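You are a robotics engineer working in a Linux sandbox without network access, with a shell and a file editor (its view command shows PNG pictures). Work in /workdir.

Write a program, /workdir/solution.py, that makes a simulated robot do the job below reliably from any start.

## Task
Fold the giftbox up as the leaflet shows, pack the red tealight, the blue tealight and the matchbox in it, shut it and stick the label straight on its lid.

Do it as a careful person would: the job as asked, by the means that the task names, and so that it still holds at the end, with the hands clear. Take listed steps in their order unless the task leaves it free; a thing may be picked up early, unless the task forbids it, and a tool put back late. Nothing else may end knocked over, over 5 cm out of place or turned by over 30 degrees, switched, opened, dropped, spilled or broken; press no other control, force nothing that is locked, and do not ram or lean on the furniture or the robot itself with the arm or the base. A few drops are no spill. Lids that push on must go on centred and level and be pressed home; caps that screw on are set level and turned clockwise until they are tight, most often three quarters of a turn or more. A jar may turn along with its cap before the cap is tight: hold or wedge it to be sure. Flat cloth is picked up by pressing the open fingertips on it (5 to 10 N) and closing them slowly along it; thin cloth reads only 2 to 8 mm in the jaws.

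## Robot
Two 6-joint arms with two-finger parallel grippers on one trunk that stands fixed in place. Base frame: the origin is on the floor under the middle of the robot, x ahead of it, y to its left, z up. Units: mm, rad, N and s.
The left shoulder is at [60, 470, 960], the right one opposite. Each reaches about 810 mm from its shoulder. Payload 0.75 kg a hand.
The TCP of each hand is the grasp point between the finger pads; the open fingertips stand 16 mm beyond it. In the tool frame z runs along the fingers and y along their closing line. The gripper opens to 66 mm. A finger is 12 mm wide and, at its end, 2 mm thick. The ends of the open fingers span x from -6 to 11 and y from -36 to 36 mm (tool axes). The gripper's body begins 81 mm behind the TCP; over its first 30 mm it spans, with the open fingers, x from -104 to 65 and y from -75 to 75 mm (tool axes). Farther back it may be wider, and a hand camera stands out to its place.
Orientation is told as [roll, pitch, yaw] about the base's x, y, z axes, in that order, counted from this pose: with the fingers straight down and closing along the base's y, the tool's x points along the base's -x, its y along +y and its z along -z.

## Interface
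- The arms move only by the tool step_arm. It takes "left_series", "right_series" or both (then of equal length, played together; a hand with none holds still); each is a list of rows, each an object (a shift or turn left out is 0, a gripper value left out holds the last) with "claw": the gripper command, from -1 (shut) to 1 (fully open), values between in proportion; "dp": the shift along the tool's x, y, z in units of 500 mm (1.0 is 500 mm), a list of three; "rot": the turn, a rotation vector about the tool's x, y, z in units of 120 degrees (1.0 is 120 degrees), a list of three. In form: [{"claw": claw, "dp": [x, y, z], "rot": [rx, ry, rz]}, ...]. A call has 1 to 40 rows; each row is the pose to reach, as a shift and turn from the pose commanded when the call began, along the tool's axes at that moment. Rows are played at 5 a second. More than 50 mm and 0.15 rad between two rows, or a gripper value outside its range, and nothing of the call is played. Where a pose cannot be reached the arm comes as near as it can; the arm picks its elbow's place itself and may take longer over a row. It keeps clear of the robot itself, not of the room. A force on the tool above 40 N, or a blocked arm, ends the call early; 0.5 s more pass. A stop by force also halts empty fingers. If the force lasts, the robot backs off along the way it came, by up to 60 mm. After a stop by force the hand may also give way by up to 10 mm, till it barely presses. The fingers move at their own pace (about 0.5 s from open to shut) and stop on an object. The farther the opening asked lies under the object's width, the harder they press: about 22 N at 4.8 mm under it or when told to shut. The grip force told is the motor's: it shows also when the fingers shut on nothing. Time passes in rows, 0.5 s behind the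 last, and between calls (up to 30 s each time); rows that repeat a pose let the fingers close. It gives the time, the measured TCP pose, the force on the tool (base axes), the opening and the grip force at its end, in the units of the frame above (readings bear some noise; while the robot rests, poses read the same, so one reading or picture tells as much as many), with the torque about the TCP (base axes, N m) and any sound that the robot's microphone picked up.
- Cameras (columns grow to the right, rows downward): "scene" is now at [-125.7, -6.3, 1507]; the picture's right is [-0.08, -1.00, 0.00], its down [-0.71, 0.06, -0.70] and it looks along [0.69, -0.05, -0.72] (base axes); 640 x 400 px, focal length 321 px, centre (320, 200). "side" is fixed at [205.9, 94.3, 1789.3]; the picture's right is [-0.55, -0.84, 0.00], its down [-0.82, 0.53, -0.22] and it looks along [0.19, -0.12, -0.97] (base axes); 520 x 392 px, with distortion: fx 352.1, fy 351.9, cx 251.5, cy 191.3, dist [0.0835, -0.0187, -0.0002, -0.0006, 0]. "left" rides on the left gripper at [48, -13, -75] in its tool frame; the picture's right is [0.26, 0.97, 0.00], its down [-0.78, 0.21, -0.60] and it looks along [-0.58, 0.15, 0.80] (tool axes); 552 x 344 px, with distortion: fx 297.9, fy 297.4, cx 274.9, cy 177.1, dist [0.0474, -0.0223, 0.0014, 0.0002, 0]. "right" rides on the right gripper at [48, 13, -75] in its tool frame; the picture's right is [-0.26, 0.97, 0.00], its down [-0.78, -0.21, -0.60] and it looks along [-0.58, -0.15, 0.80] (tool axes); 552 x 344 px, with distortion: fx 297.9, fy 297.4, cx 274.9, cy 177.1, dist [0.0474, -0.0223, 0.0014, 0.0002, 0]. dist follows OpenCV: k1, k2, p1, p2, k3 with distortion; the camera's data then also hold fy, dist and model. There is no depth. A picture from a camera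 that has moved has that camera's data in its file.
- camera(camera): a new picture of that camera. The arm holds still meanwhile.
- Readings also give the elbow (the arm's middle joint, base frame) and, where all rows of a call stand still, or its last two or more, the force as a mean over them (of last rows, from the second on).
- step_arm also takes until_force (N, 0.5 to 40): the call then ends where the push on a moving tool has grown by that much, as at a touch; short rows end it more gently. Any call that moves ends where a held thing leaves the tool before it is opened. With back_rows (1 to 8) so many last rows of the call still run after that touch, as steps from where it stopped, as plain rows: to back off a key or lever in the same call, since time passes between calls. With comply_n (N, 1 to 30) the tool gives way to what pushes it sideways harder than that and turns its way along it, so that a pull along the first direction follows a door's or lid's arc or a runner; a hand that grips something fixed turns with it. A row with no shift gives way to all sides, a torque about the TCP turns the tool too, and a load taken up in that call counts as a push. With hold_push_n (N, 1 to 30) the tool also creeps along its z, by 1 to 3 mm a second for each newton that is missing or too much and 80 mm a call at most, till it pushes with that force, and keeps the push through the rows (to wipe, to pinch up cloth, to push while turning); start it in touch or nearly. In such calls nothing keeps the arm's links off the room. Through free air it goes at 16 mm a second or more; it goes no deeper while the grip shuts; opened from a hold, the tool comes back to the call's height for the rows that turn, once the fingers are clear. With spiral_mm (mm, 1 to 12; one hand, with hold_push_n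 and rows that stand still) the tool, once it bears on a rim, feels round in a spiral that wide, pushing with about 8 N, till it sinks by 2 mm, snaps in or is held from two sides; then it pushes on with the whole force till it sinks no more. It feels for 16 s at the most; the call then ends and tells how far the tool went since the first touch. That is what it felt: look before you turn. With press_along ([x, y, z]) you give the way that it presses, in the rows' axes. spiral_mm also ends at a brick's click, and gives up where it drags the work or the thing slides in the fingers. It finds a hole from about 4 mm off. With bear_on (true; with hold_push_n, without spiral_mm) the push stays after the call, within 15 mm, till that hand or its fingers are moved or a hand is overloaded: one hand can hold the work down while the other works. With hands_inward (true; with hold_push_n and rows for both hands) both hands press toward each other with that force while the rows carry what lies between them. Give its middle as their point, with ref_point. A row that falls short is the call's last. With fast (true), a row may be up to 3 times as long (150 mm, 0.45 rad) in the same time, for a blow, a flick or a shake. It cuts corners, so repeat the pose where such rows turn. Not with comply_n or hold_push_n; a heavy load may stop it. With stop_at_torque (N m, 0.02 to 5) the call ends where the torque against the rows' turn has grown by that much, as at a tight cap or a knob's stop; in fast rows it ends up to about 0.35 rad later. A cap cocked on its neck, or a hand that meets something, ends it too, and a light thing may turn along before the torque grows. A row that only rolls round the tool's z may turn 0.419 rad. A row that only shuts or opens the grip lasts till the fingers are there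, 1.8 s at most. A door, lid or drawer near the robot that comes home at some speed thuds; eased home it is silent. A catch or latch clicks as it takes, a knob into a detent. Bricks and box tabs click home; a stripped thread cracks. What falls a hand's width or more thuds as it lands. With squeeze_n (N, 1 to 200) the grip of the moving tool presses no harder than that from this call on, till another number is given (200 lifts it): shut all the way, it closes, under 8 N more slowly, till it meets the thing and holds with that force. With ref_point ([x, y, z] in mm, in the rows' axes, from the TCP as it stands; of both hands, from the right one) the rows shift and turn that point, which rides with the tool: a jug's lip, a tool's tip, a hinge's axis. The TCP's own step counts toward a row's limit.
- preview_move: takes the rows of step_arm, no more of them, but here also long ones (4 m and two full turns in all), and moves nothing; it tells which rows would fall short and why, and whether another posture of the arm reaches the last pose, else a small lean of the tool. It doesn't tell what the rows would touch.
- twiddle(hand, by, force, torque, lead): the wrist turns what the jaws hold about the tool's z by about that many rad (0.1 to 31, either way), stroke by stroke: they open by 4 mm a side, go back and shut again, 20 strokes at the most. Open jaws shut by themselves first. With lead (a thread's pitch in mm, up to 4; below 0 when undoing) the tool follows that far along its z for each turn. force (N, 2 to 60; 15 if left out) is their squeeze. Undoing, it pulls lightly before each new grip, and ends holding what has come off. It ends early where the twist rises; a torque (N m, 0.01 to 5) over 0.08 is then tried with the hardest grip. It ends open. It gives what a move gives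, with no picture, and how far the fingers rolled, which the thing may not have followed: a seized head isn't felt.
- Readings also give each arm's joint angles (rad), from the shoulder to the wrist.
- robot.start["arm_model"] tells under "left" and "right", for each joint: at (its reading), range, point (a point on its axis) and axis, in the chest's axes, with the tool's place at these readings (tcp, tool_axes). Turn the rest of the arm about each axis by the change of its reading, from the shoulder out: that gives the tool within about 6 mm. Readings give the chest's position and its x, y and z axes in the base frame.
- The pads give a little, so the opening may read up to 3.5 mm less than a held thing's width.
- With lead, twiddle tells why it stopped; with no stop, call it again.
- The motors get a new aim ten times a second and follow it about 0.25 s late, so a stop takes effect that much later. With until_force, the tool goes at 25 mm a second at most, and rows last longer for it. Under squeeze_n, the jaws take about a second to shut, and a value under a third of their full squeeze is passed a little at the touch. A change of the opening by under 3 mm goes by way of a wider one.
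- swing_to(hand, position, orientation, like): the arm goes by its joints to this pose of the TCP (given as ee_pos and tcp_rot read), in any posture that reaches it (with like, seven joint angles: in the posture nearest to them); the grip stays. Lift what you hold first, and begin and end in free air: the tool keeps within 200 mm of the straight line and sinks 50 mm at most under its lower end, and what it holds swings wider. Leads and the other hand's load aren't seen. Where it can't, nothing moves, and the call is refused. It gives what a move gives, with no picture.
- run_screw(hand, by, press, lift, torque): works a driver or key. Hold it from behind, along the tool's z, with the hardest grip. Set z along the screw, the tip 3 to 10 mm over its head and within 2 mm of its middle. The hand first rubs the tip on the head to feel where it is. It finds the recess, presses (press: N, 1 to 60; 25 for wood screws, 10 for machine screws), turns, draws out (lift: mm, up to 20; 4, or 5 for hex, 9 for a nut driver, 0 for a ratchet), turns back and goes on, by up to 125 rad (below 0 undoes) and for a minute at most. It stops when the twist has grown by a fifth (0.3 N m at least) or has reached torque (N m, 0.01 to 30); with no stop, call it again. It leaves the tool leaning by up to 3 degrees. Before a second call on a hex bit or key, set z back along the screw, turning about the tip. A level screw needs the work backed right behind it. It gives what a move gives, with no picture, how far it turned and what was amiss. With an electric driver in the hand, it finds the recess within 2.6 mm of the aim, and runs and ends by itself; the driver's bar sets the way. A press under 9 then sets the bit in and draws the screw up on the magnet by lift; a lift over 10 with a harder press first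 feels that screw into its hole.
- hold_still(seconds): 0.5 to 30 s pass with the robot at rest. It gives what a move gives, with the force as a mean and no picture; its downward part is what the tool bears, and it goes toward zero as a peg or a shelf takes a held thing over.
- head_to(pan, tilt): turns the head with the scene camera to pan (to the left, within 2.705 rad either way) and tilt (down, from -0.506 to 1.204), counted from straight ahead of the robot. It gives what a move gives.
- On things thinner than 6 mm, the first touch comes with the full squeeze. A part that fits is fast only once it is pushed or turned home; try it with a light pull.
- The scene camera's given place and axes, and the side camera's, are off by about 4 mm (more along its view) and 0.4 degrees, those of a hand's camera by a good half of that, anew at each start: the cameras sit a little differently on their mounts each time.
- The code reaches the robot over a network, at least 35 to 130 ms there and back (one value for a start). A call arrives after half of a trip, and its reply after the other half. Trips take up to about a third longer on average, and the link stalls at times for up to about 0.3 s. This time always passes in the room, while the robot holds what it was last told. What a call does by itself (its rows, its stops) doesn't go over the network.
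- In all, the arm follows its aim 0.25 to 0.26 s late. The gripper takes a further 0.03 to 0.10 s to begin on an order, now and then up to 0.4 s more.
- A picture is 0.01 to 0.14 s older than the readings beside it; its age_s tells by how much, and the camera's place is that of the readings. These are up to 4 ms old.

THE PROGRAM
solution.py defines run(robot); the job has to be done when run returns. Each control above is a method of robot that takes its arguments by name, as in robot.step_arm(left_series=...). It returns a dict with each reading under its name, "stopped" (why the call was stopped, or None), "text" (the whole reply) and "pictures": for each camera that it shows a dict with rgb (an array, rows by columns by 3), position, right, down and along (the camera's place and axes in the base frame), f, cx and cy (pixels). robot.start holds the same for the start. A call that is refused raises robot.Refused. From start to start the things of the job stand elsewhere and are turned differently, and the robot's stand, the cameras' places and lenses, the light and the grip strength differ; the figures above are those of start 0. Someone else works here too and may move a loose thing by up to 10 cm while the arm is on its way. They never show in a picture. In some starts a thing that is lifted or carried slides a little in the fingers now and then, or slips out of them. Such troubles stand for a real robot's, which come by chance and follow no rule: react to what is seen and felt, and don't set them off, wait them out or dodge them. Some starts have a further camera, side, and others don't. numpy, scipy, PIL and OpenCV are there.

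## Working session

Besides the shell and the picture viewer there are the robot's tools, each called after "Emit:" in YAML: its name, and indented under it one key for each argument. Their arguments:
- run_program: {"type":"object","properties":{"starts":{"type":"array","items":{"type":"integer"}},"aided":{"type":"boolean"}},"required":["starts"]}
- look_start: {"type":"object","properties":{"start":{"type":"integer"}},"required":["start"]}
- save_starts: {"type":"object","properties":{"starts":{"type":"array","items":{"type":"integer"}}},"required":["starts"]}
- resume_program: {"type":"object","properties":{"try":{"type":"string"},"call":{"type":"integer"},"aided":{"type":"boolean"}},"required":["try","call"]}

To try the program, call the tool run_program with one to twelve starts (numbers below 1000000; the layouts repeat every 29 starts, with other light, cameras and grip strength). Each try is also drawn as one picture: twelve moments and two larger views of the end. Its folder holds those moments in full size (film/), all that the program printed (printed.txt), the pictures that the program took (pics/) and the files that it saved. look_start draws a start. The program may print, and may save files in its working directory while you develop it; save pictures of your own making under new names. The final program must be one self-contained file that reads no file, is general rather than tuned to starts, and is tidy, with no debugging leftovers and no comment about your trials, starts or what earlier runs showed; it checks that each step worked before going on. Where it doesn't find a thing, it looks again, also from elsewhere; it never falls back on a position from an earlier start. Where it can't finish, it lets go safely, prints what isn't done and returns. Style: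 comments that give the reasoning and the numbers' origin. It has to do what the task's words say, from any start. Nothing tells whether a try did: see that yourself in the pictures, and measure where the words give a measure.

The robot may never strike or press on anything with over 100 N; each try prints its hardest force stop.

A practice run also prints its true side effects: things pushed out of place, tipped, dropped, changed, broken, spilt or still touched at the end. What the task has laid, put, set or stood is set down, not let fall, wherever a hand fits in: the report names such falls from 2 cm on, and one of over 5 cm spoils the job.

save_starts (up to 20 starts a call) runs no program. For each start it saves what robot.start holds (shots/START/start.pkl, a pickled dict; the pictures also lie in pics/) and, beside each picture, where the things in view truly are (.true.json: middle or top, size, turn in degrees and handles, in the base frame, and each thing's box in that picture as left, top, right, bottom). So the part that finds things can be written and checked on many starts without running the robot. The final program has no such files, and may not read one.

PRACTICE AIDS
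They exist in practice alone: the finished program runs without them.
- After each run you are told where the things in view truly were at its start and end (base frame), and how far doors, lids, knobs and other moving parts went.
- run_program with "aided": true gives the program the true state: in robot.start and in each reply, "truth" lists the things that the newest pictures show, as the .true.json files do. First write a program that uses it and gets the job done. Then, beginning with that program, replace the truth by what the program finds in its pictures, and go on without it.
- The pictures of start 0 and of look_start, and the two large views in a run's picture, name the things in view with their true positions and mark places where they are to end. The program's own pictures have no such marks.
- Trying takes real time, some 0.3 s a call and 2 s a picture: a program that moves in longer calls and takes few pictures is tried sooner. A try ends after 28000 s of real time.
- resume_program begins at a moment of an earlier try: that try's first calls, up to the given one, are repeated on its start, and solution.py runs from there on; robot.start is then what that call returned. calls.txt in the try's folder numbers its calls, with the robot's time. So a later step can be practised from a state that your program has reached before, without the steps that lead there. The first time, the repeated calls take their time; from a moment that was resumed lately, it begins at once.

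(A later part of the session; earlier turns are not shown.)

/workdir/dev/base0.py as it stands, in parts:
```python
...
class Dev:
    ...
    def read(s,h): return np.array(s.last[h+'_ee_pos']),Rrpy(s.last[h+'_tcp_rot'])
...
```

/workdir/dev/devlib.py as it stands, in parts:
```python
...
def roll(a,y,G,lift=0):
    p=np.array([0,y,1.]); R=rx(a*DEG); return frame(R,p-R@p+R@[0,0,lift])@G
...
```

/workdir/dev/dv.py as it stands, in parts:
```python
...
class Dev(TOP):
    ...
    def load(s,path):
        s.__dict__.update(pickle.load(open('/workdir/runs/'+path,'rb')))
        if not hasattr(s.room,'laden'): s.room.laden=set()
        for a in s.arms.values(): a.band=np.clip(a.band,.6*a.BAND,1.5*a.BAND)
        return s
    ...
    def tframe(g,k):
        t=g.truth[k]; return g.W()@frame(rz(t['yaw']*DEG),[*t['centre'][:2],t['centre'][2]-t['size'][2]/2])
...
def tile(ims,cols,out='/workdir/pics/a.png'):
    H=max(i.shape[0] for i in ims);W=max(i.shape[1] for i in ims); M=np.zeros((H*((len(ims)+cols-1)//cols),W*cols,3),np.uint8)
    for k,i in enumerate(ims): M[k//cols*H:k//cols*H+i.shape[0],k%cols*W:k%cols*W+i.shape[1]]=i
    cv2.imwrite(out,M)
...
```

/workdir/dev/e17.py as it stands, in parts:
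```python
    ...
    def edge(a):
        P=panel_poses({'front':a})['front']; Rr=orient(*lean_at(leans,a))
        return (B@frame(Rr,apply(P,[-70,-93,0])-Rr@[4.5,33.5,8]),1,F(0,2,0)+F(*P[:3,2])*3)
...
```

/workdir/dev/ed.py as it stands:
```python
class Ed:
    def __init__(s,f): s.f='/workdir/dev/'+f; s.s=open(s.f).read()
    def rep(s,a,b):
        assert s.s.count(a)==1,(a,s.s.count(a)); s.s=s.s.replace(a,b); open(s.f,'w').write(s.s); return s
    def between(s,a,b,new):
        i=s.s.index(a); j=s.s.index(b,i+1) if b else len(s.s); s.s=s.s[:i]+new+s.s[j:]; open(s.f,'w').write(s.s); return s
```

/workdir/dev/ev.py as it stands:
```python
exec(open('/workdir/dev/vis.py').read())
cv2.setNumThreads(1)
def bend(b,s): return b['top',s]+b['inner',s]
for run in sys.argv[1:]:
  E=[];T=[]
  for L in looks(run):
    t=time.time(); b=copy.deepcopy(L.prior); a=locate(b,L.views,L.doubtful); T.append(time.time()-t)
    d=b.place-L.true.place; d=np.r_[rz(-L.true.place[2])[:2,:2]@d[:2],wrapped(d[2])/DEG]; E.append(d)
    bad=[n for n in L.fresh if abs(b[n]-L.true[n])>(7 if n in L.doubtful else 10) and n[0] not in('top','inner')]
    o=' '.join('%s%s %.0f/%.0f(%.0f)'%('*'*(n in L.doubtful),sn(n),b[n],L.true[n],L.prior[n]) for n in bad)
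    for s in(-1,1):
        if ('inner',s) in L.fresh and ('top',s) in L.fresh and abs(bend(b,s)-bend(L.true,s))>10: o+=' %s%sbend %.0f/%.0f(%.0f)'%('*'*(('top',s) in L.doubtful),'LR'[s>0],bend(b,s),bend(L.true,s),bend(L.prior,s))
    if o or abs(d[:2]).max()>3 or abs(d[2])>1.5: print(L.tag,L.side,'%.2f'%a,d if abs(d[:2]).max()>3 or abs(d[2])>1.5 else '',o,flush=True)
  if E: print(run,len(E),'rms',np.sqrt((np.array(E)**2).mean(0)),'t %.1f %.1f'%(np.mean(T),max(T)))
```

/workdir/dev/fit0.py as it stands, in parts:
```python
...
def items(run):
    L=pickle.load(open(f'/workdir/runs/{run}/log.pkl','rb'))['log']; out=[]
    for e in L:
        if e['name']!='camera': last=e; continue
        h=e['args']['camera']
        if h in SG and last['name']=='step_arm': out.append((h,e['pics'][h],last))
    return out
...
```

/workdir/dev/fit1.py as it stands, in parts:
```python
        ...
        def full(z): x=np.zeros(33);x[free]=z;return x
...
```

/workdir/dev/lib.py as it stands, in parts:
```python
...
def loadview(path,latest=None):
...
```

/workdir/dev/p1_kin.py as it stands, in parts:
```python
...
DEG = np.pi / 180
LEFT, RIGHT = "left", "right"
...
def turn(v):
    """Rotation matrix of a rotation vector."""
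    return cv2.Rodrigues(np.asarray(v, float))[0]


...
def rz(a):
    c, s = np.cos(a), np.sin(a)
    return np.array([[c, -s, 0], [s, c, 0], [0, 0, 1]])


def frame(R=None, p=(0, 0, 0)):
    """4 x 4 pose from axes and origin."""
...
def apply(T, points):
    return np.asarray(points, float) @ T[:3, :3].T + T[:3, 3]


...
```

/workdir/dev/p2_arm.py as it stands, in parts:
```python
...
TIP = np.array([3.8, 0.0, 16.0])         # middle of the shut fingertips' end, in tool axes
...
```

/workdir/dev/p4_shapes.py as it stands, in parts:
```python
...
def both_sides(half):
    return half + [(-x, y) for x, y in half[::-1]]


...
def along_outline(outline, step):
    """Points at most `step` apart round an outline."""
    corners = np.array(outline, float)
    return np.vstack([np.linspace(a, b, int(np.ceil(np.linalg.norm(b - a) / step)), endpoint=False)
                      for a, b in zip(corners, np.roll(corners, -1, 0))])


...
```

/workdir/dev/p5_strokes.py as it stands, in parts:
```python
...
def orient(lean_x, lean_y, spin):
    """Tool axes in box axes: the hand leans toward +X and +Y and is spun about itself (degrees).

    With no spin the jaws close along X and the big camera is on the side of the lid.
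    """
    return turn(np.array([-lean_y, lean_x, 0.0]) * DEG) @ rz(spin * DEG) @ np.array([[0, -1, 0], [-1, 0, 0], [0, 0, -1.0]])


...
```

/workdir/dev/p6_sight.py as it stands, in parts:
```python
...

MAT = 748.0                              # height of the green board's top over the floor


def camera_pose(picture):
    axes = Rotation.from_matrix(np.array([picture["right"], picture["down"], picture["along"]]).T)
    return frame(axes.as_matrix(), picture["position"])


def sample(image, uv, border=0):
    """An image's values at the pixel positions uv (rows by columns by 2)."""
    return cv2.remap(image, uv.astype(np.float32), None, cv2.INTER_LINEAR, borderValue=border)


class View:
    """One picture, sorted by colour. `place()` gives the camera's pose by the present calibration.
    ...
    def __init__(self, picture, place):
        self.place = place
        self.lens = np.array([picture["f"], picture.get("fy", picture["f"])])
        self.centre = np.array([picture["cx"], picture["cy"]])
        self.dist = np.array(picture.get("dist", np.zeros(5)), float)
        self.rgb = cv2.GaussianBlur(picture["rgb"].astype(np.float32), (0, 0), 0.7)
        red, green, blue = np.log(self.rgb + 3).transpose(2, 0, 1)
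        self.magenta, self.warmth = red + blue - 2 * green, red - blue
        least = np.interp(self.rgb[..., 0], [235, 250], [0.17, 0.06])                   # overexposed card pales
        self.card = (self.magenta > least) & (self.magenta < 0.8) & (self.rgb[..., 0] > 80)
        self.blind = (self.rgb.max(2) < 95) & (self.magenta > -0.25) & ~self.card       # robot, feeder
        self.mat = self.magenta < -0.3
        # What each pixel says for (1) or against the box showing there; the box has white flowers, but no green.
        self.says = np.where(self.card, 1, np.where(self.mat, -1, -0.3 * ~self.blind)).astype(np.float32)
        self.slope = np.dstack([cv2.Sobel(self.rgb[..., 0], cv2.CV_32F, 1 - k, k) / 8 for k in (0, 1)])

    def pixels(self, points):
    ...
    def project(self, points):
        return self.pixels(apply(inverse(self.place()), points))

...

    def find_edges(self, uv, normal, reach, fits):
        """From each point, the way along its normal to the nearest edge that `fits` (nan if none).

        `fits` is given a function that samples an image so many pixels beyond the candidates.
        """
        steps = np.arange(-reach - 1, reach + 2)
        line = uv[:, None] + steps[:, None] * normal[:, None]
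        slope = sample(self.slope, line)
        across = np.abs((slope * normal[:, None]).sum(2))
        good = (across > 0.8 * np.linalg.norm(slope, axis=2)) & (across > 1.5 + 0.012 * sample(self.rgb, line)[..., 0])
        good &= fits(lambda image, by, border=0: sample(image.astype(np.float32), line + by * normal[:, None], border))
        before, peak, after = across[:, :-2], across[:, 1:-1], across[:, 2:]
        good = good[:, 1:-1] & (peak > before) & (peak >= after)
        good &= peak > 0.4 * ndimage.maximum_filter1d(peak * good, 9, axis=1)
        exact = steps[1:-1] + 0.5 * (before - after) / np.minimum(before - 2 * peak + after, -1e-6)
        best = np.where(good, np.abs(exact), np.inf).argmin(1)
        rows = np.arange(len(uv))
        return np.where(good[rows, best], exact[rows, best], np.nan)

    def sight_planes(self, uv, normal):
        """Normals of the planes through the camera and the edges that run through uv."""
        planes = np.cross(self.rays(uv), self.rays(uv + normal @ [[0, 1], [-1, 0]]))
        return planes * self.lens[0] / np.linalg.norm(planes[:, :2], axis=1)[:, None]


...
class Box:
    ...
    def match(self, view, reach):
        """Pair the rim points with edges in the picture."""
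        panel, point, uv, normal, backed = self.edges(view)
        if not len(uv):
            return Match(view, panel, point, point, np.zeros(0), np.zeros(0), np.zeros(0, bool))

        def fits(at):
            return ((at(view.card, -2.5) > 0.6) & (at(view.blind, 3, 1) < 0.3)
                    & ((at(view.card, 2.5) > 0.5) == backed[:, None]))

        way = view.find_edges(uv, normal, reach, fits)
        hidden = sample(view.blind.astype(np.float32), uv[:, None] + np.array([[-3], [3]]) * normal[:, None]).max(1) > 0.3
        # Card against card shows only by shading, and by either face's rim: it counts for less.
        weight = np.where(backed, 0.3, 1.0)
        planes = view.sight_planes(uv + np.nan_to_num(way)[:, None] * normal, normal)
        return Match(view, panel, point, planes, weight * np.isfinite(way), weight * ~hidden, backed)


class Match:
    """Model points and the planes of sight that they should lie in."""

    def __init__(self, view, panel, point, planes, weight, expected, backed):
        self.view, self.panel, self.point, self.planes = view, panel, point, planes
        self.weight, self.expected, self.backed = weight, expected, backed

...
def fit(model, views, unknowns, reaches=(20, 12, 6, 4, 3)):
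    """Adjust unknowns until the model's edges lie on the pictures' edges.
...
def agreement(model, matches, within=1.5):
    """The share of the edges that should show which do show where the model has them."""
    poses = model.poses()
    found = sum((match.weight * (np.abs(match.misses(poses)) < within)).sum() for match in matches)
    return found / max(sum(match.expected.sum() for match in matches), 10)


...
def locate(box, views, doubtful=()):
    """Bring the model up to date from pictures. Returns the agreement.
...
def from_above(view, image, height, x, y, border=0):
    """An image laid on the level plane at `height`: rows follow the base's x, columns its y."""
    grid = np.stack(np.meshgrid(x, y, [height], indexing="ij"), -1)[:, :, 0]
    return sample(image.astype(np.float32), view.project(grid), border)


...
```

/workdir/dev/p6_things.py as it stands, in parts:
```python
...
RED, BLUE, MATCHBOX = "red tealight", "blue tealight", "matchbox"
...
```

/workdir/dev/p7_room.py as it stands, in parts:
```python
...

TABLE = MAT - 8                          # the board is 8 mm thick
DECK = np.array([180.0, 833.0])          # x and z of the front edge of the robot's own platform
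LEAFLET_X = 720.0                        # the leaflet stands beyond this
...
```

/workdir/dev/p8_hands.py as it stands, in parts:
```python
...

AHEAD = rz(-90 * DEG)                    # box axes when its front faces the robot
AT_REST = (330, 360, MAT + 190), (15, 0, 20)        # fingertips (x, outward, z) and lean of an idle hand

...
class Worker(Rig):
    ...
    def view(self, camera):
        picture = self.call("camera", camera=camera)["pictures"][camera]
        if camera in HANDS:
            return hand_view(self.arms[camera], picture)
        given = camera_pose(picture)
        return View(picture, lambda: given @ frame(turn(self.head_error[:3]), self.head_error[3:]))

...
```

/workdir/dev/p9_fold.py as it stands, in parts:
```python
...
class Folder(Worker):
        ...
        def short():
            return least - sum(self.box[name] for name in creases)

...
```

View /workdir/pics/a.png

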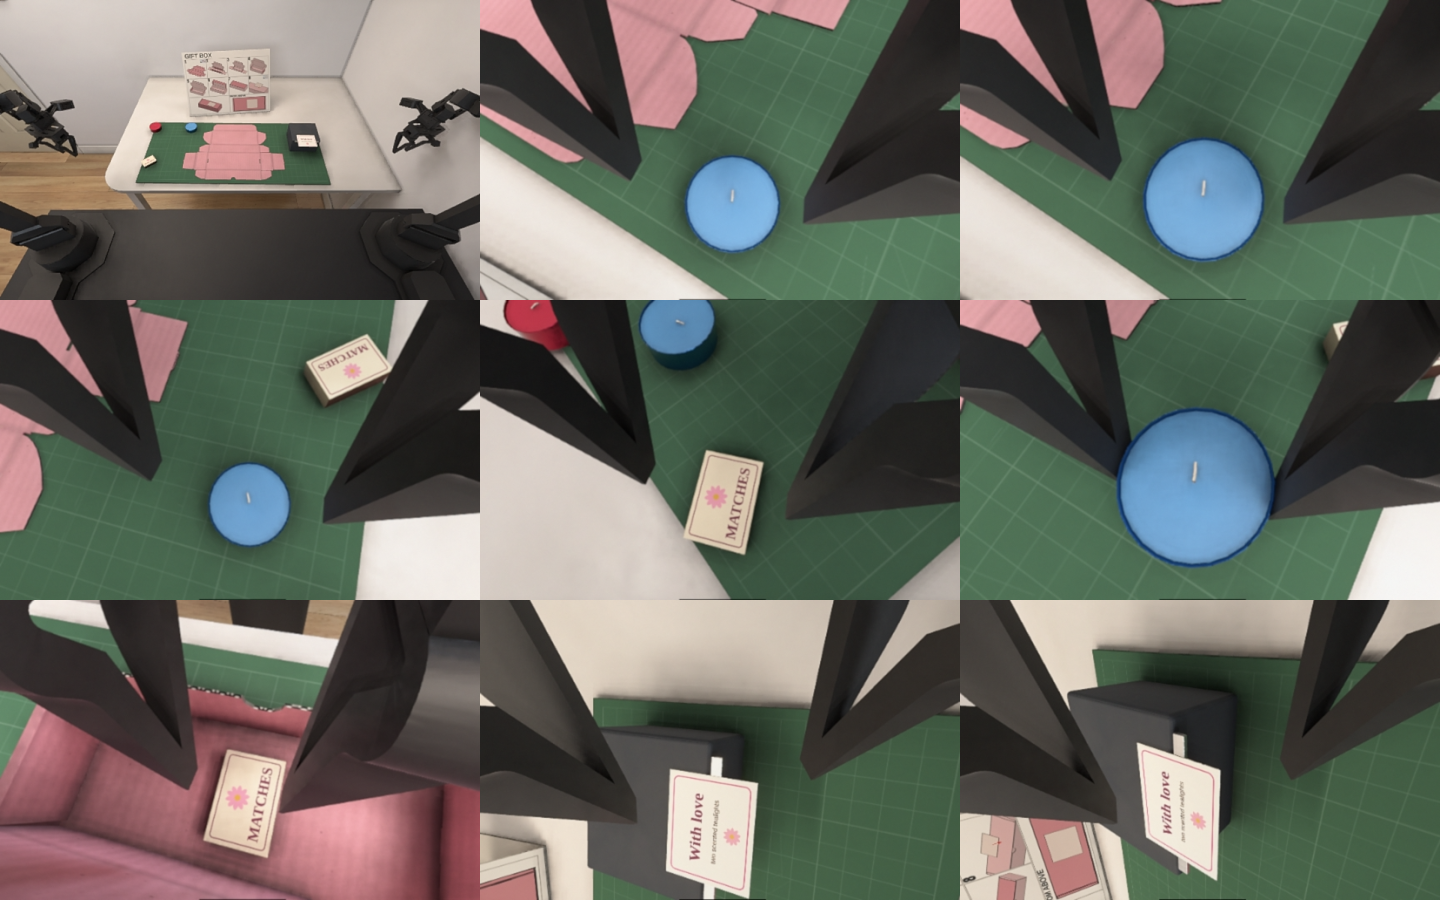

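```bash
cd /workdir/dev; cat > t.py <<'EOF'
exec(open('/workdir/dev/vis.py').read())
import collections
idx=pickle.load(open('idx.pkl','rb')); S=collections.defaultdict(list)
def G(d):
    g=Dev.__new__(Dev); g.truth=d['truth']; g.offset=d['offset']; g.n=d['n']; g.pivot=d['pivot']; return g
for f,k,c,w in idx:
    d=loadview(f); v=d['view']; g=G(d)
    if d['pivot'] is None: continue
    F=np.dstack([v.magenta,v.warmth,np.log(v.rgb[...,1]+3)]); m=np.median(F[v.mat],0) if v.mat.sum()>500 else np.full(3,np.nan)
    S['mat',c].append(m)
    for n in(RED,BLUE,MATCHBOX,'label'):
        t=d['truth'].get(n)
        if not t or t['n']<d['n']: continue
        s=np.array(t['size']); P=np.array([(x,y,1) for x in np.linspace(-.3,.3,7) for y in np.linspace(-.3,.3,7)])*s
        uv=v.project(apply(g.tframe(n),P)); 
        if (uv<0).any() or (uv>np.array(v.card.shape[::-1])-1).any() or sample(v.blind.astype(np.float32),uv[None]).mean()>.1: continue
        a=np.median(sample(F,uv[None])[0],0); S[n,c].append(np.r_[a,a-m])
    wh=(v.rgb.min(2)>130)&(abs(v.magenta)<.08)
    if wh.sum()>8000: a=np.median(F[wh],0); S['white',c].append(np.r_[a,a-m])
    if v.card.sum()>5000: a=np.median(F[v.card],0); S['card',c].append(np.r_[a,a-m]); S['card99',c].append(np.percentile(F[v.magenta>.17],95,axis=0))
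np.set_printoptions(precision=2)
for k in sorted(S): a=np.array(S[k]); print(k,len(a),np.nanpercentile(a,3,0),np.nanpercentile(a,97,0))
print({k:v for k,v in d['truth'][MATCHBOX].items()})
EOF
python3 t.py
```

```text
('blue tealight', 'left') 109 [-0.19 -0.68  4.84  0.4  -0.62  0.09] [-0.02  0.07  5.47  0.58  0.1   0.7 ]
('blue tealight', 'right') 6 [ 0.52  0.33  4.72  0.97  0.34 -0.05] [0.56 0.5  4.92 1.11 0.4  0.8 ]
('blue tealight', 'scene') 145 [-0.26 -0.71  5.06  0.34 -0.59  0.41] [-0.12 -0.53  5.35  0.46 -0.45  0.53]
('card', 'left') 144 [ 0.31  0.3   4.44  0.93  0.35 -0.41] [0.54 0.52 5.15 1.11 0.46 0.44]
('card', 'right') 12 [ 0.31  0.31  4.56  0.86  0.32 -0.22] [0.55 0.52 4.96 1.12 0.43 0.57]
('card', 'scene') 145 [0.31 0.18 5.02 0.91 0.36 0.34] [0.37 0.42 5.27 0.95 0.39 0.44]
('card99', 'left') 144 [0.35 0.31 4.71] [1.42 1.04 5.29]
('card99', 'right') 12 [0.41 0.36 4.99] [0.77 0.63 5.31]
('card99', 'scene') 145 [0.38 0.26 5.08] [0.44 0.5  5.34]
('label', 'left') 6 [-0.02  0.01  5.36  0.56  0.09  0.66] [0.01 0.13 5.55 0.59 0.16 0.88]
('label', 'right') 12 [-0.06  0.    5.39  0.48 -0.01  0.82] [0.   0.16 5.55 0.59 0.13 0.95]
('label', 'scene') 151 [-0.04  0.    5.35  0.54  0.11  0.7 ] [0.02 0.16 5.55 0.61 0.2  0.82]
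('mat', 'left') 246 [-0.62 -0.1   4.45] [-0.56  0.09  4.98]
('mat', 'right') 18 [-0.62 -0.1   4.22] [-0.45  0.13  4.84]
('mat', 'scene') 151 [-0.64 -0.19  4.55] [-0.55  0.05  4.85]
('matchbox', 'left') 103 [-0.1   0.09  4.99  0.5   0.11  0.23] [0.27 0.38 5.54 0.87 0.35 0.87]
('matchbox', 'right') 4 [ 0.41  0.44  4.23  0.97  0.42 -0.61] [ 0.57  0.56  4.42  1.08  0.44 -0.37]
('matchbox', 'scene') 151 [-0.08  0.01  5.11  0.51  0.13  0.5 ] [0.1  0.22 5.54 0.7  0.27 0.83]
('red tealight', 'left') 59 [ 0.82  0.63  4.08  1.41  0.7  -0.75] [ 1.33  1.01  4.74  1.93  0.94 -0.18]
('red tealight', 'scene') 151 [ 0.44  0.38  4.24  1.02  0.4  -0.43] [1.3  0.95 4.95 1.92 0.95 0.39]
('white', 'left') 202 [-0.04  0.02  5.25  0.55  0.06  0.47] [0.01 0.23 5.55 0.6  0.25 0.93]
('white', 'right') 18 [-0.02  0.03  5.25  0.47  0.02  0.56] [0.04 0.25 5.46 0.6  0.16 1.14]
('white', 'scene') 151 [-0.03 -0.05  5.22  0.59  0.1   0.58] [0.04 0.15 5.5  0.61 0.15 0.68]
{'name': 'matchbox', 'centre': [494.0, 208.0, 756.0], 'size': [53.0, 36.0, 16.0], 'yaw': 142.0, 'tilt': 0, 'foot_top_z': [748.0, 764.0], 'n': 85}
```

```bash
cd /workdir/dev; cat >> vis.py <<'EOF'
def G(d):
    g=Dev.__new__(Dev); g.truth=d['truth']; g.offset=d['offset']; g.n=d['n']; g.pivot=d['pivot']; return g
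def ortho(v,F,half=45,cell=.5,img=None):
    a=np.arange(-half,half,cell); P=np.stack(np.meshgrid(a,-a,[0]),-1)[:,:,0]
    return sample(v.rgb if img is None else img,v.project(apply(F,P)))
EOF
cat > t.py <<'EOF'
exec(open('/workdir/dev/vis.py').read())
idx=pickle.load(open('idx.pkl','rb')); A=[];B=[];C=[];R=[];seen=set()
for f,k,c,w in idx:
    if k not in('look_at','label_views','find_box','look_at_held'): continue
    d=loadview(f); v=d['view']; g=G(d); run=f.split('/')[-2]
    if d['pivot'] is None: continue
    for n,out in((MATCHBOX,B if c=='scene' else A),('label',C),(RED,R)):
        t=d['truth'].get(n)
        if not t or t['n']<d['n'] or (n=='label' and c=='scene'): continue
        F=g.tframe(n)@frame(p=(0,0,t['size'][2])); uv=v.project(F[:3,3])
        if n!='label' and c!='scene' and (np.abs(uv-[276,150]).max()>130): continue
        key=(n,run,c,int(t['centre'][0]/30),int(t['centre'][1]/30))
        if key in seen or (n==RED and (c=='scene' or k!='look_at')): continue
        seen.add(key); im=ortho(v,F,50,.7).clip(0,255).astype(np.uint8)[:,:,::-1]; out.append((np.median(im[:12].min(2))+np.median(im[-12:].min(2))+np.median(im[:,:12].min(2))+np.median(im[:,-12:].min(2)),im))
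f=lambda L,n:[i for _,i in sorted(L,key=lambda a:-a[0])][:n]
tile(f(A,10)+f(B,10)+f(C,99)[::2][:10]+f(R,99)[::-1][:10],10)
EOF
python3 t.py; grep -B3 -A12 "SLID" ../runs/098_start5/log.txt | cut -c1-130 | head -24
```

```text
428 look: t918 r e[ 0.6 -0.2 -1.2] F[ 2 -5  0] o66.0 | 
430 glance: t918 r e[ 0.6 -0.2 -1.2] F[ 2 -5  0] o66.0 | 
437 gripped matchbox free 20 t926 l e[-1.8 -0.1 -0.2] F[0 0 2] o34.7 | 
440 SLID matchbox [-21.4   0.1  56.1] tilt 0 t934 l e[-1.3 -0.1 -1. ] F[1 0 1] o34.9 | 
   STOP 441 stopped in row 3 (left hand): the held thing left the tool; the commanded pose is now the measured one
441 MISHAP pack stopped in row 3 (left hand): the held thing left the tool; the commanded pose is now the measured one t935 l e[0.
448 glance: t943 l e[-1.4  0.5  0.9] F[ 0  5 -1] o65.7 | 
458 gripped red tealight free 20 t953 l e[0.8 1.1 0.5] F[-1 -4  1] o53.8 | 
461 load red tealight [0.8 0.4 0.9] tilt 0 t960 l e[-0.3 -1.1 -0.5] F[1 1 2] o53.8 | 
463 over t962 l e[-0.4 -0.3 -1.2] F[ 0 -1 -3] o53.8 | 
465 down t965 l e[-1.3 -0.3  0.9] F[-3 -3  2] o53.8 | 
471 glance: t970 l e[-0.3 -0.6  0.1] F[-3 -4  0] o65.6 | 
478 gripped blue tealight free 20 t979 l e[0.5 1.5 1.9] F[1 3 4] o53.5 | 
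481 load blue tealight [-2.5  0.2  2.3] tilt 1 t986 l e[ 0.8 -1.5  0. ] F[1 1 2] o53.5 | 
485 over t990 l e[1.1 1.5 1. ] F[ 2  1 -3] o53.5 | 
487 down t993 l e[0.2 1.2 3.7] F[1 0 5] o53.5 | 
```

View /workdir/pics/a.png

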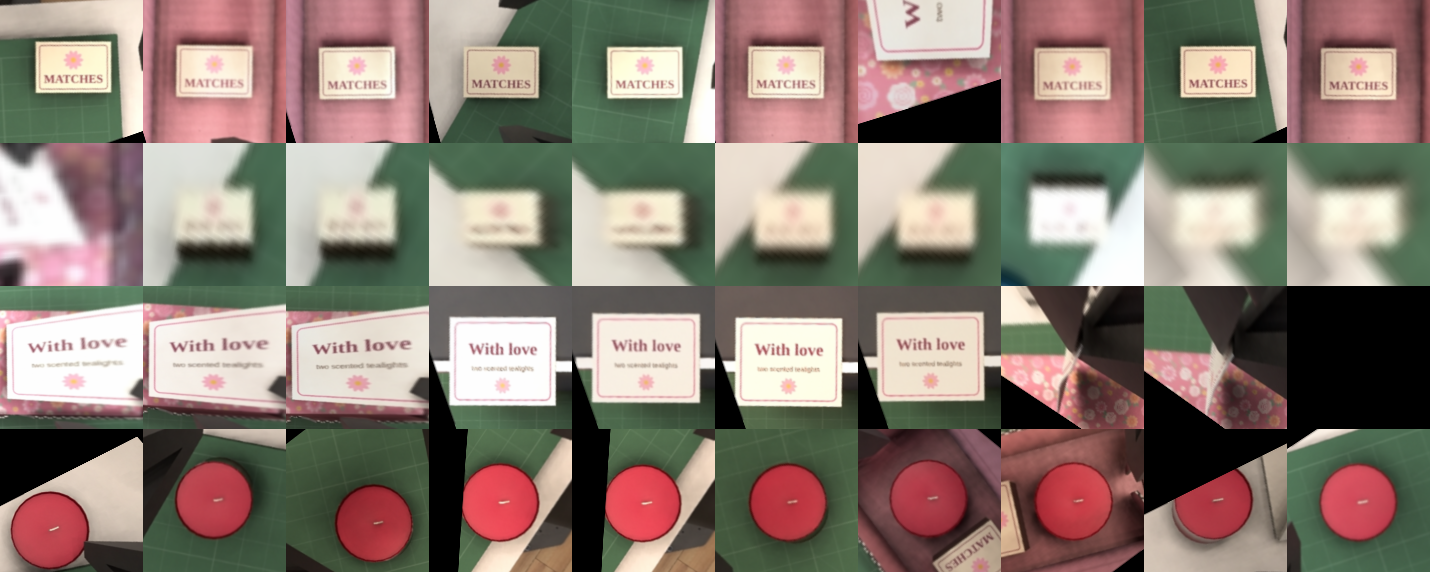

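```bash
cd /workdir/dev; cat > p6_things.py <<'EOF'


# ---------------------------------------------------------------- the small things

RED, BLUE, MATCHBOX, LABEL = "red tealight", "blue tealight", "matchbox", "label"
TABLE = MAT - 8                          # the board is 8 mm thick
FEEDER = 75.0                            # height of the label on its feeder
# Sizes and print (mm) are measured in the pictures. A print is a line that runs 3 mm within the rim,
# and some patches (middle, half size, darkness): the flower and the words.
SIZES = {RED: (55, 55, 22), BLUE: (55, 55, 22), MATCHBOX: (36, 53, 16), LABEL: (75, 62, 0)}
PRINTS = {MATCHBOX: ((6.5, 0, 4.5, 4.5, 0.8), (-7.5, 0, 3, 20.5, 1)),
          LABEL: ((0, -18, 4.5, 4.5, 0.8), (0, 7.5, 24, 3.5, 1), (0, -6, 24, 1.3, 0.6))}


def ramp(values, start, end):
    return np.clip((values - start) / (end - start), 0, 1)


class Thing:
    """`place` is the middle of its underside and its yaw."""

    def __init__(self, name, place):
        self.name, self.place = name, np.array(place, float)
        self.round = name not in PRINTS
        self.width, self.length, self.height = SIZES[name]
        self.opening = min(66, self.width + 18)
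        angles = np.arange(0, 360, 10) * DEG
        x, y = self.width / 2, self.length / 2
        self.outline = x * np.c_[np.cos(angles), np.sin(angles)] if self.round else along_outline(both_sides([(x, -y), (x, y)]), 4)

    @property
    def frame(self):
        return frame(rz(self.place[3]), self.place[:3])

    def jaw_yaws(self):
        return np.arange(0, 360, 15) * DEG if self.round else self.place[3] + np.array([0, np.pi])

    def grip(self, lean):
        """The tool's pose in the thing's axes, with the pads at half its height."""
        R = orient(*lean)
        return frame(R, [0, 0, self.height / 2] - R @ (TIP - [0, 0, 3]))

    def shell(self):
        return apply(self.frame, np.vstack([np.c_[share * self.outline, np.full(len(self.outline), z)] for share, z in
                                            ((1, 2), (1, self.height / 2), (1, self.height), (0.5, self.height))]))

    def likeness(self, view):
        """How much each pixel has the colour of the thing's top. The tealights' sides are dark."""
        if self.name == RED:
            return ramp(view.magenta, 0.55, 1.0) * ramp(view.rgb[..., 0], 90, 140)
        if self.name == BLUE:
            return ramp(view.warmth, -0.2, -0.45) * ramp(view.rgb[..., 2], 90, 140)
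        return view.pale

    def pattern(self, yaw, cell):
        """Seen from above: the top, a band round it, and the print's darkness."""
        half = int((np.hypot(self.width, self.length) / 2 + 6) / cell)
        steps = np.arange(-4 * half - 1.5, 4 * half + 2) * cell / 4
        x, y = np.moveaxis(np.dstack(np.meshgrid(steps, steps, indexing="ij")) @ rz(yaw)[:2, :2], 2, 0)
        beyond = (np.hypot(x, y) - self.width / 2 if self.round
                  else np.maximum(np.abs(x) - self.width / 2, np.abs(y) - self.length / 2))
        ink = 0.8 * (np.abs(beyond + 3) < 0.4)
        for a, b, across, along, darkness in PRINTS.get(self.name, ()):
            ink += darkness * ((np.abs(x - a) < across) & (np.abs(y - b) < along))
        return [cv2.resize(layer.astype(np.float32), None, fx=0.25, fy=0.25, interpolation=cv2.INTER_AREA)
                for layer in (beyond < 0, (beyond > 0) & (beyond < 6), beyond < -1.5, ink)]

    def seek(self, view, plane, reach, cell, yaws, allowed=None):
        """Slide the top's pattern over a plane, up to `reach` from its origin: (score, frame of the top).

        The right colour with another one round it scores 1. In cells finer than 3 mm the print
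        adds up to 1 more; it alone tells the matchbox from the white table.
        """
        yaws = [0] if self.round else yaws
        patterns = [self.pattern(yaw, cell) for yaw in yaws]
        rim = len(patterns[0][0]) // 2
        steps = np.arange(-int(reach / cell) - rim, int(reach / cell) + rim + 1) * cell
        points = apply(plane, np.stack(np.meshgrid(steps, steps, [0], indexing="ij"), -1)[:, :, 0])
        uv, points = view.project(points), points[rim:-rim, rim:-rim]
        like = sample(self.likeness(view).astype(np.float32), uv)
        dark = cv2.GaussianBlur(sample(5 - np.log(view.rgb[..., 1] + 3), uv), (0, 0), 0.8)
        barred, best = 0 if allowed is None else 9 * ~allowed(points), (-np.inf, None)
        for yaw, (top, band, inner, ink) in zip(yaws, patterns):
            scores = cv2.matchTemplate(like, top / top.sum() - 0.5 * band / band.sum(), cv2.TM_CCORR) - barred
            if not self.round and cell < 3:
                inner, ink = inner / inner.sum(), cv2.GaussianBlur(ink, (0, 0), 0.8)
                ink -= (ink * inner).sum()
                both, mean, square = [cv2.matchTemplate(image, weights, cv2.TM_CCORR) for image, weights in
                                      ((dark, inner * ink), (dark, inner), (dark * dark, inner))]
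                scores += both / np.sqrt((np.abs(square - mean ** 2) + 0.03 ** 2) * (inner * ink * ink).sum())
            if scores.max() > best[0]:
                best = scores.max(), frame(plane[:3, :3] @ rz(yaw), points.reshape(-1, 3)[scores.argmax()])
        return best

    def spot(self, view, plane, reach, turned=180):
        """The frame of the top as a hand's camera shows it, or None. `turned` is how far it may have turned."""
        _, top = self.seek(view, plane, reach, 2, np.arange(-turned, turned + 1, 15) * DEG)
        score, top = self.seek(view, top, 5, 1, np.arange(-10, 11, 2) * DEG)
        self.score = score
        return top if score > (0.55 if self.round else 0.95) else None


class Label(Thing):
    """The label may also be tilted: `nudge` is the shift and turn of its plane from `base`."""

    def __init__(self, base):
        super().__init__(LABEL, np.zeros(4))
        self.base, self.nudge = base, np.zeros(6)

    @property
    def frame(self):
        return self.base @ frame(turn(self.nudge[3:]), self.nudge[:3])

    def poses(self):
        return self.frame[None]

    def match(self, view, reach):
        point = np.c_[self.outline, np.zeros(len(self.outline))]
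        uv = view.project(apply(self.frame, point))
        normal = (np.roll(uv, -1, 0) - np.roll(uv, 1, 0)) @ [[0, 1], [-1, 0]]
        normal *= (np.sign(((uv - uv.mean(0)) * normal).sum(1)) / np.linalg.norm(normal, axis=1))[:, None]
        way = view.find_edges(uv, normal, reach, lambda at: (at(view.pale, -2.5) > 0.6) & (at(view.pale, 3, 1) < 0.4), 1)
        planes, all_of = view.sight_planes(uv + np.nan_to_num(way)[:, None] * normal, normal), np.ones(len(uv))
        return Match(view, np.zeros(len(uv), int), point, planes, 3.0 * np.isfinite(way), 3 * all_of)

    def find(self, views, reach, tilt):
        """Seek it up to `reach` mm aside and with a `tilt` of about so many degrees. Returns whether it is there."""
        top = self.spot(views[0], self.frame, reach, 30)
        if top is None:
            return False
        self.base, self.nudge = top, np.zeros(6)
        spread = np.r_[6, 6, 4, np.array([tilt, tilt, 4]) * DEG]
        return agreement(self, fit(self, views, [(self.nudge, np.zeros(6), spread)], (14, 8, 5, 3))) > 0.3


class Board:
    """The green board, and the free spots on it and on the table left of it."""

    def __init__(self, view):
        cell = 6
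        x, y = np.arange(150, 800, cell), np.arange(-650, 650, cell)
        green = ndimage.binary_opening(from_above(view, view.mat, MAT, x, y) > 0.5, np.ones((4, 4)))
        corners = cv2.boxPoints(cv2.minAreaRect((np.argwhere(green) * cell + [x[0], y[0]]).astype(np.float32)))
        self.sides, self.near = ConvexHull(corners).equations, np.sort(corners[:, 0])[:2].mean()
        points = np.dstack(np.meshgrid(x, y, indexing="ij"))
        level = (self.beyond(points) < 12) | (from_above(view, view.pale, TABLE, x, y) > 0.5)
        # A thing stands firmly 32 mm from an edge. Beyond 640 and 480 mm the left hand would not get at it.
        spots = points[ndimage.distance_transform_edt(level) * cell > 50]
        self.spots = spots[(np.abs(self.beyond(spots)) > 32) & (spots > [240, 0]).all(1) & (spots < [640, 480]).all(1)]

    def beyond(self, points):
        return (points[..., :2] @ self.sides[:, :2].T + self.sides[:, 2]).max(-1)

    def height(self, point):
        """Of the middle of a thing's underside; one that lies across the board's edge is tilted."""
        return np.interp(self.beyond(point), [-3, 25], [MAT, TABLE])


def find_feeder(view):
    """The label is the one white patch with a black top beside it, 75 mm over the board."""
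    def on_black(points):
        black = ndimage.uniform_filter(sample(view.blind.astype(np.float32), view.project(points + [60, 0, 0])), 13)
        return black > 0.7

    label = Label(frame(AHEAD, (430, -350, MAT + FEEDER)))
    score, label.base = label.seek(view, label.base, 240, 3, np.arange(-30, 31, 6) * DEG, on_black)
    label.score = score
    return label if score > 0.6 else None
EOF
cat > t.py <<'EOF'
exec(open('ed.py').read())
e=Ed('p6_sight.py')
e.rep('''        self.slope = np.dstack([cv2.Sobel(self.rgb[..., 0], cv2.CV_32F, 1 - k, k) / 8 for k in (0, 1)])
''','''        self.pale = (ramp(self.rgb[..., 1], 110, 135) * (np.abs(self.magenta) < 0.22) * (np.abs(self.warmth - 0.1) < 0.35)
                     * ~self.card)                                                      # table, label, matchbox
''')
e.rep('def find_edges(self, uv, normal, reach, fits):','def find_edges(self, uv, normal, reach, fits, channel=0):')
e.rep('''        slope = sample(self.slope, line)
''','''        if channel not in self.slopes:
            self.slopes[channel] = np.dstack([cv2.Sobel(self.rgb[..., channel], cv2.CV_32F, 1 - k, k) / 8 for k in (0, 1)])
        slope = sample(self.slopes[channel], line)
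''')
e.rep('        self.place = place\n','        self.place, self.slopes = place, {}\n')
e.rep('sample(self.rgb, line)[..., 0])','sample(self.rgb, line)[..., channel])')
e.rep('def sample(image','def ramp(values, start, end):\n    return np.clip((values - start) / (end - start), 0, 1)\n\n\ndef sample(image')
e.rep('weight, expected, backed):','weight, expected):'); e.rep('self.weight, self.expected, self.backed = weight, expected, backed','self.weight, self.expected = weight, expected')
e.rep('np.zeros(0), np.zeros(0), np.zeros(0, bool))','np.zeros(0), np.zeros(0))'); e.rep('weight * ~hidden, backed)','weight * ~hidden)')
e.rep("over the floor\n","over the floor\nAHEAD = rz(-90 * DEG)                    # box axes when its front faces the robot\n")
Ed('p6_things.py').rep('def ramp(values, start, end):\n    return np.clip((values - start) / (end - start), 0, 1)\n\n\n','')
Ed('p7_room.py').rep('TABLE = MAT - 8                          # the board is 8 mm thick\n','')
Ed('p8_hands.py').rep('AHEAD = rz(-90 * DEG)                    # box axes when its front faces the robot\n','')
EOF
python3 t.py; cat > t.py <<'EOF'
exec(open('/workdir/dev/vis.py').read())
import json,collections
S=collections.defaultdict(list); ims=[]
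def scene_things(v,board,box):
    o={}
    for n in(RED,BLUE,MATCHBOX):
        t=Thing(n,np.zeros(4)); o[n]=t.seek(v,frame(p=(480,200,MAT+t.height)),300,3,np.arange(0,180,15)*DEG,lambda p:p[...,0]<725)
    return o
items=[]
for p in sorted(glob.glob('/workdir/shots/*/start.pkl')):
    s=pickle.load(open(p,'rb')); T=json.load(open(glob.glob(os.path.dirname(p)+'/pics/*scene.true.json')[0])); T=T if isinstance(T,list) else T['things']
    items.append((p.split('/')[-2],s['pictures']['scene'],{short(t['name']):t for t in T}))
idx=pickle.load(open('idx.pkl','rb')); seen=set()
for f,k,c,w in idx:
    if k=='find_box' and f.split('/')[-2] not in seen:
        seen.add(f.split('/')[-2]); d=pickle.load(open(f,'rb')); items.append(('r'+f.split('/')[-2],d['pic'],d['truth']))
for tag,pic,T in items:
    Gc=camera_pose(pic); v=View(pic,lambda:Gc); t0=time.time(); b=Board(v); o=scene_things(v,b,None); L=find_feeder(v); out=''
    for n,(sc,F) in o.items():
        if n in T:
            e=np.linalg.norm(F[:2,3]-T[n]['centre'][:2]); S[n,tag[0]=='r'].append((sc,e))
            if e>22 or sc<.55: out+=' %s %.2f e%.0f'%(n[:4],sc,e)
    if 'label' in T:
        if L is None: out+=' nolabel'
        else:
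            e=np.linalg.norm(L.frame[:2,3]-T['label']['centre'][:2]); S['label',tag[0]=='r'].append((L.score,e,np.arctan2(L.frame[1,0],L.frame[0,0])/DEG-T['label']['yaw'],b.near-L.frame[0,3],T['label']['yaw']))
            if e>22: out+=' label e%.0f'%e
    if out and tag[0]=='r': print(tag,out)
    if tag in('r098_start25','r098_start0','r098_start24','r098_start8','r098_start6','r098_start18'):
        im=pic['rgb'][:,:,::-1].copy()
        for u in v.project(np.c_[b.spots,np.full(len(b.spots),MAT)]): im[int(u[1]),int(u[0])]=(0,255,255)
        ims.append(im[40:280,100:540])
np.set_printoptions(precision=2)
for k in S: print(k,len(S[k]),*np.percentile(S[k],[0,10,50,100],axis=0))
print(time.time()-t0); tile(ims,3)
EOF
python3 t.py
```

```text
r097_start1  matc 0.76 e367
r097_start12  matc 0.73 e294
r097_start14  nolabel
r098_start1  matc 0.76 e375
r098_start12  matc 0.73 e254
r098_start14  nolabel
('red tealight', False) 49 [0.   2.24] [0.75 4.02] [0.81 8.06] [ 0.84 48.04]
('blue tealight', False) 49 [0.09 2.24] [0.72 3.52] [0.84 9.06] [ 0.88 26.08]
('matchbox', False) 49 [0.69 1.41] [0.73 3.92] [0.82 8.94] [  0.88 523.41]
('label', False) 49 [   0.65    2.    -30.   -439.    -91.  ] [   0.78    2.24   -0.2  -172.    -90.  ] [   0.84    7.28    0.   -164.34  -90.  ] [   0.89  308.48    6.   -121.    -89.  ]
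('red tealight', True) 24 [0.62 3.16] [0.63 3.87] [ 0.8 11.4] [ 0.85 21.93]
('blue tealight', True) 24 [0.55 3.61] [0.71 6.  ] [0.83 9.82] [ 0.88 17.09]
('matchbox', True) 24 [0.7  4.12] [0.73 7.07] [0.82 9.19] [  0.87 374.77]
('label', True) 22 [   0.74    2.      0.   -169.    -91.  ] [   0.81    4.25    0.   -166.    -90.  ] [   0.85    8.57    0.   -163.    -90.  ] [   0.89   17.49    1.   -121.    -90.  ]
0.03529047966003418
```

View /workdir/pics/a.png

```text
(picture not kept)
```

```bash
cd /workdir/dev
cat > t2.py <<'EOF'
exec(open('/workdir/dev/vis.py').read())
idx=pickle.load(open('idx.pkl','rb')); ims=[]
for r in('098_start1','098_start12','098_start14'):
    f=[f for f,k,c,w in idx if k=='find_box' and f.split('/')[-2]==r][0]; d=pickle.load(open(f,'rb')); pic=d['pic']; Gc=camera_pose(pic); v=View(pic,lambda:Gc); b=Board(v)
    t=Thing(MATCHBOX,np.zeros(4)); sc,F=t.seek(v,frame(p=(480,200,MAT+16)),300,3,np.arange(0,180,15)*DEG,lambda p:p[...,0]<725)
    print(r,F[:2,3],b.beyond(F[:2,3]),d['truth'][MATCHBOX]['centre'],b.beyond(np.array(d['truth'][MATCHBOX]['centre'])))
    c=np.array(d['truth']['label']['centre']); print(sample(v.rgb,v.project(np.array([[c+[60,0,0],c+[80,30,0],c]]))),sample(v.magenta,v.project(np.array([[c+[60,0,0]]]))))
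    im=pic['rgb'][:,:,::-1].copy(); cv2.circle(im,tuple(v.project(F[:3,3]).astype(int)),10,(0,0,255)); ims.append(im[60:300,100:560])
tile(ims,3)
import json
o=[]
for p in sorted(glob.glob('/workdir/shots/*/start.pkl')):
    k=int(p.split('/')[-2])
    if k>28: continue
    T=json.load(open(glob.glob(os.path.dirname(p)+'/pics/*scene.true.json')[0])); T=T if isinstance(T,list) else T['things']; T={short(t['name']):t for t in T}
    l=np.array(T['label']['centre'][:2]); c=l+[11,305]
    o.append((k,*l,*[x for n in(RED,BLUE,MATCHBOX) for x in T[n]['centre'][:2]],max((np.abs(T[n]['centre'][:2]-c)-[175,390]).max() for n in(RED,BLUE,MATCHBOX))))
o=np.array(sorted(o)); print(o.min(0),o.max(0)); print(o[o[:,2]<-370].astype(int))
EOF
python3 t2.py
```

```text
098_start1 [690. -52.] 120.00006103515625 [556.0, 298.0, 756.0] -13.99993896484375
[[[ 79.1  76.3  78.4]
  [ 79.   76.4  78.4]
  [240.5 233.9 223.3]]] [[0.1]]
098_start12 [255. 230.] 27.0 [449.0, 394.0, 756.0] -12.0
[[[ 70.5  73.7  76.1]
  [ 73.6  77.4  78.7]
  [219.3 218.  207.1]]] [[-0.]]
098_start14 [345. 323.] -58.9998779296875 [358.0, 328.0, 756.0] -53.9998779296875
[[[ 89.1  96.6 105.9]
  [ 94.8 102.2 110.3]
  [253.  250.  251.9]]] [[0.]]
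[   0.  343. -426.  286.  127.  284.  113.  305.   84.  -54.] [  28.  487. -288.  645.  395.  630.  350.  592.  394.   16.]
[[   7  343 -405  470  275  495  113  407  113  -15]
 [   8  443 -405  297  187  607  264  491  130  -18]
 [  11  391 -403  311  211  426  208  305  282  -10]
 [  17  442 -380  395  269  290  139  482  130  -12]
 [  23  445 -378  553  127  420  311  592  211   -6]
 [  25  386 -426  548  210  297  175  544   84  -24]]
```

View /workdir/pics/a.png

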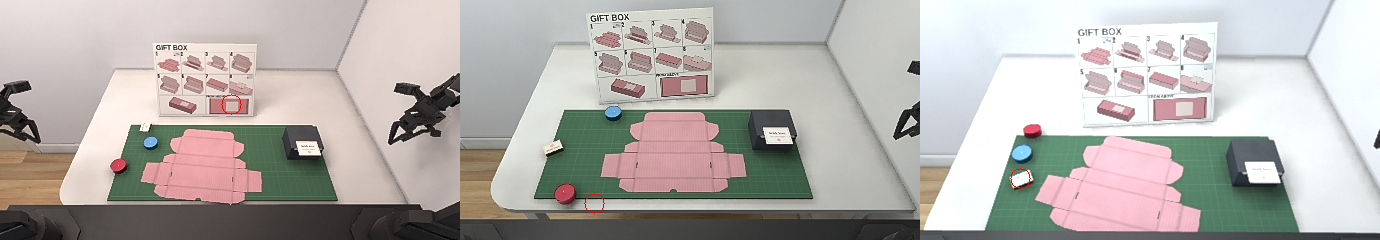

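```bash
cd /workdir/dev; cat > t.py <<'EOF'
exec(open('ed.py').read())
e=Ed('p6_things.py')
e.rep('''        black = ndimage.uniform_filter(sample(view.blind.astype(np.float32), view.project(points + [60, 0, 0])), 13)
        return black > 0.7
''','''        black = ((view.rgb.max(2) < 135) & (np.abs(view.magenta) < 0.22)).astype(np.float32)
        return ndimage.uniform_filter(sample(black, view.project(points + [60, 0, 0])), 13) > 0.7
''')
e.between('        self.sides, self.near =','    def beyond(','''        self.sides, self.low, self.high = ConvexHull(corners).equations, corners.min(0), corners.max(0)
        points = np.dstack(np.meshgrid(x, y, indexing="ij"))
        level = (self.beyond(points) < 12) | (from_above(view, view.pale, TABLE, x, y) > 0.5)
        spots = points[ndimage.distance_transform_edt(level) * cell > 40]
        # A thing stands firmly 32 mm from an edge. The table reaches some 110 mm beyond the board.
        self.spots = spots[(np.abs(self.beyond(spots)) > 32) & (spots[:, 1] > 0)
                           & (spots > self.low + 32).all(1) & (spots < self.high + [-32, 66]).all(1)]

''')
EOF
python3 t.py; cat > t.py <<'EOF'
exec(open('/workdir/dev/vis.py').read())
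import collections
idx=pickle.load(open('idx.pkl','rb')); S=collections.defaultdict(list); seen=set()
for f,k,c,w in idx:
    run=f.split('/')[-2]
    if k=='find_box' and run[:3]=='098' and run not in seen:
        seen.add(run); d=loadview(f); v=d['view']; b=Board(v); T=d['truth']; lf=[t for n,t in T.items() if 'leaf' in n or 'sheet' in n or 'instr' in n]
        Lb=find_feeder(v); t=Thing(MATCHBOX,np.zeros(4)); sc,F=t.seek(v,frame(p=(480,200,MAT+16)),300,3,np.arange(0,180,15)*DEG,lambda p:b.beyond(p)<15)
        S['scene'].append((Lb.score,sc,np.linalg.norm(F[:2,3]-T[MATCHBOX]['centre'][:2]),*(b.high-b.low),*((np.array(lf[0]['centre'][:2])-[b.high[0],(b.low[1]+b.high[1])/2]) if lf else (0,0))))
    if k=='look_at':
        d=loadview(f); v=d['view']; g=G(d); P=d['arms'][LEFT].pose
        n=min(d['things'],key=lambda n:np.linalg.norm(d['things'][n].place[:2]-P[:2,3])); t=d['things'][n]; tr=g.tframe(n)@frame(rz(np.pi/2)); t0=time.time()
        top=t.spot(v,frame(p=(*t.place[:2],tr[2,3]+t.height)),130); fresh=d['truth'][n]['n']>=d['n']
        if top is None: print(f[14:],n,'none %.2f'%t.score,fresh,(tr[:2,3]-t.place[:2]),w[2]); continue
        e=top[:2,3]-tr[:2,3]; a=0 if t.round else (np.degrees(np.arctan2(*(tr[:3,:3].T@top[:3,0])[1::-1]))+90)%180-90
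        S[n].append((t.score,np.linalg.norm(e),abs(a),time.time()-t0))
        if np.linalg.norm(e)>4 or abs(a)>4: print(f[14:],n,'%.2f'%t.score,e,round(a),fresh,'moved',(tr[:2,3]-t.place[:2]),w[2])
        for m,o in d['things'].items():
            if m!=n and np.linalg.norm(g.tframe(m)[:2,3]-t.place[:2])>240: o.spot(v,frame(p=(*t.place[:2],MAT+o.height)),130); S['absent '+m].append((o.score,))
print(lf[:1],list(T))
np.set_printoptions(precision=2)
for k in S: print(k,len(S[k]),*np.percentile(S[k],[0,50,100],axis=0))
EOF
python3 t.py
```

```text
Traceback (most recent call last):
  File "/workdir/dev/t.py", line 13, in <module>
    top=t.spot(v,frame(p=(*t.place[:2],tr[2,3]+t.height)),130); fresh=d['truth'][n]['n']>=d['n']
  File "/workdir/dev/p6_things.py", line 93, in spot
    _, top = self.seek(view, plane, reach, 2, np.arange(-turned, turned + 1, 15) * DEG)
             ~~~~~~~~~^^^^^^^^^^^^^^^^^^^^^^^^^^^^^^^^^^^^^^^^^^^^^^^^^^^^^^^^^^^^^^^^^
  File "/workdir/dev/p6_things.py", line 71, in seek
    patterns = [self.pattern(yaw, cell) for yaw in yaws]
                ~~~~~~~~~~~~^^^^^^^^^^^
  File "/workdir/dev/p6_things.py", line 53, in pattern
    half = int((np.hypot(self.width, self.length) / 2 + 6) / cell)
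                                     ^^^^^^^^^^^
AttributeError: 'Thing' object has no attribute 'length'
```

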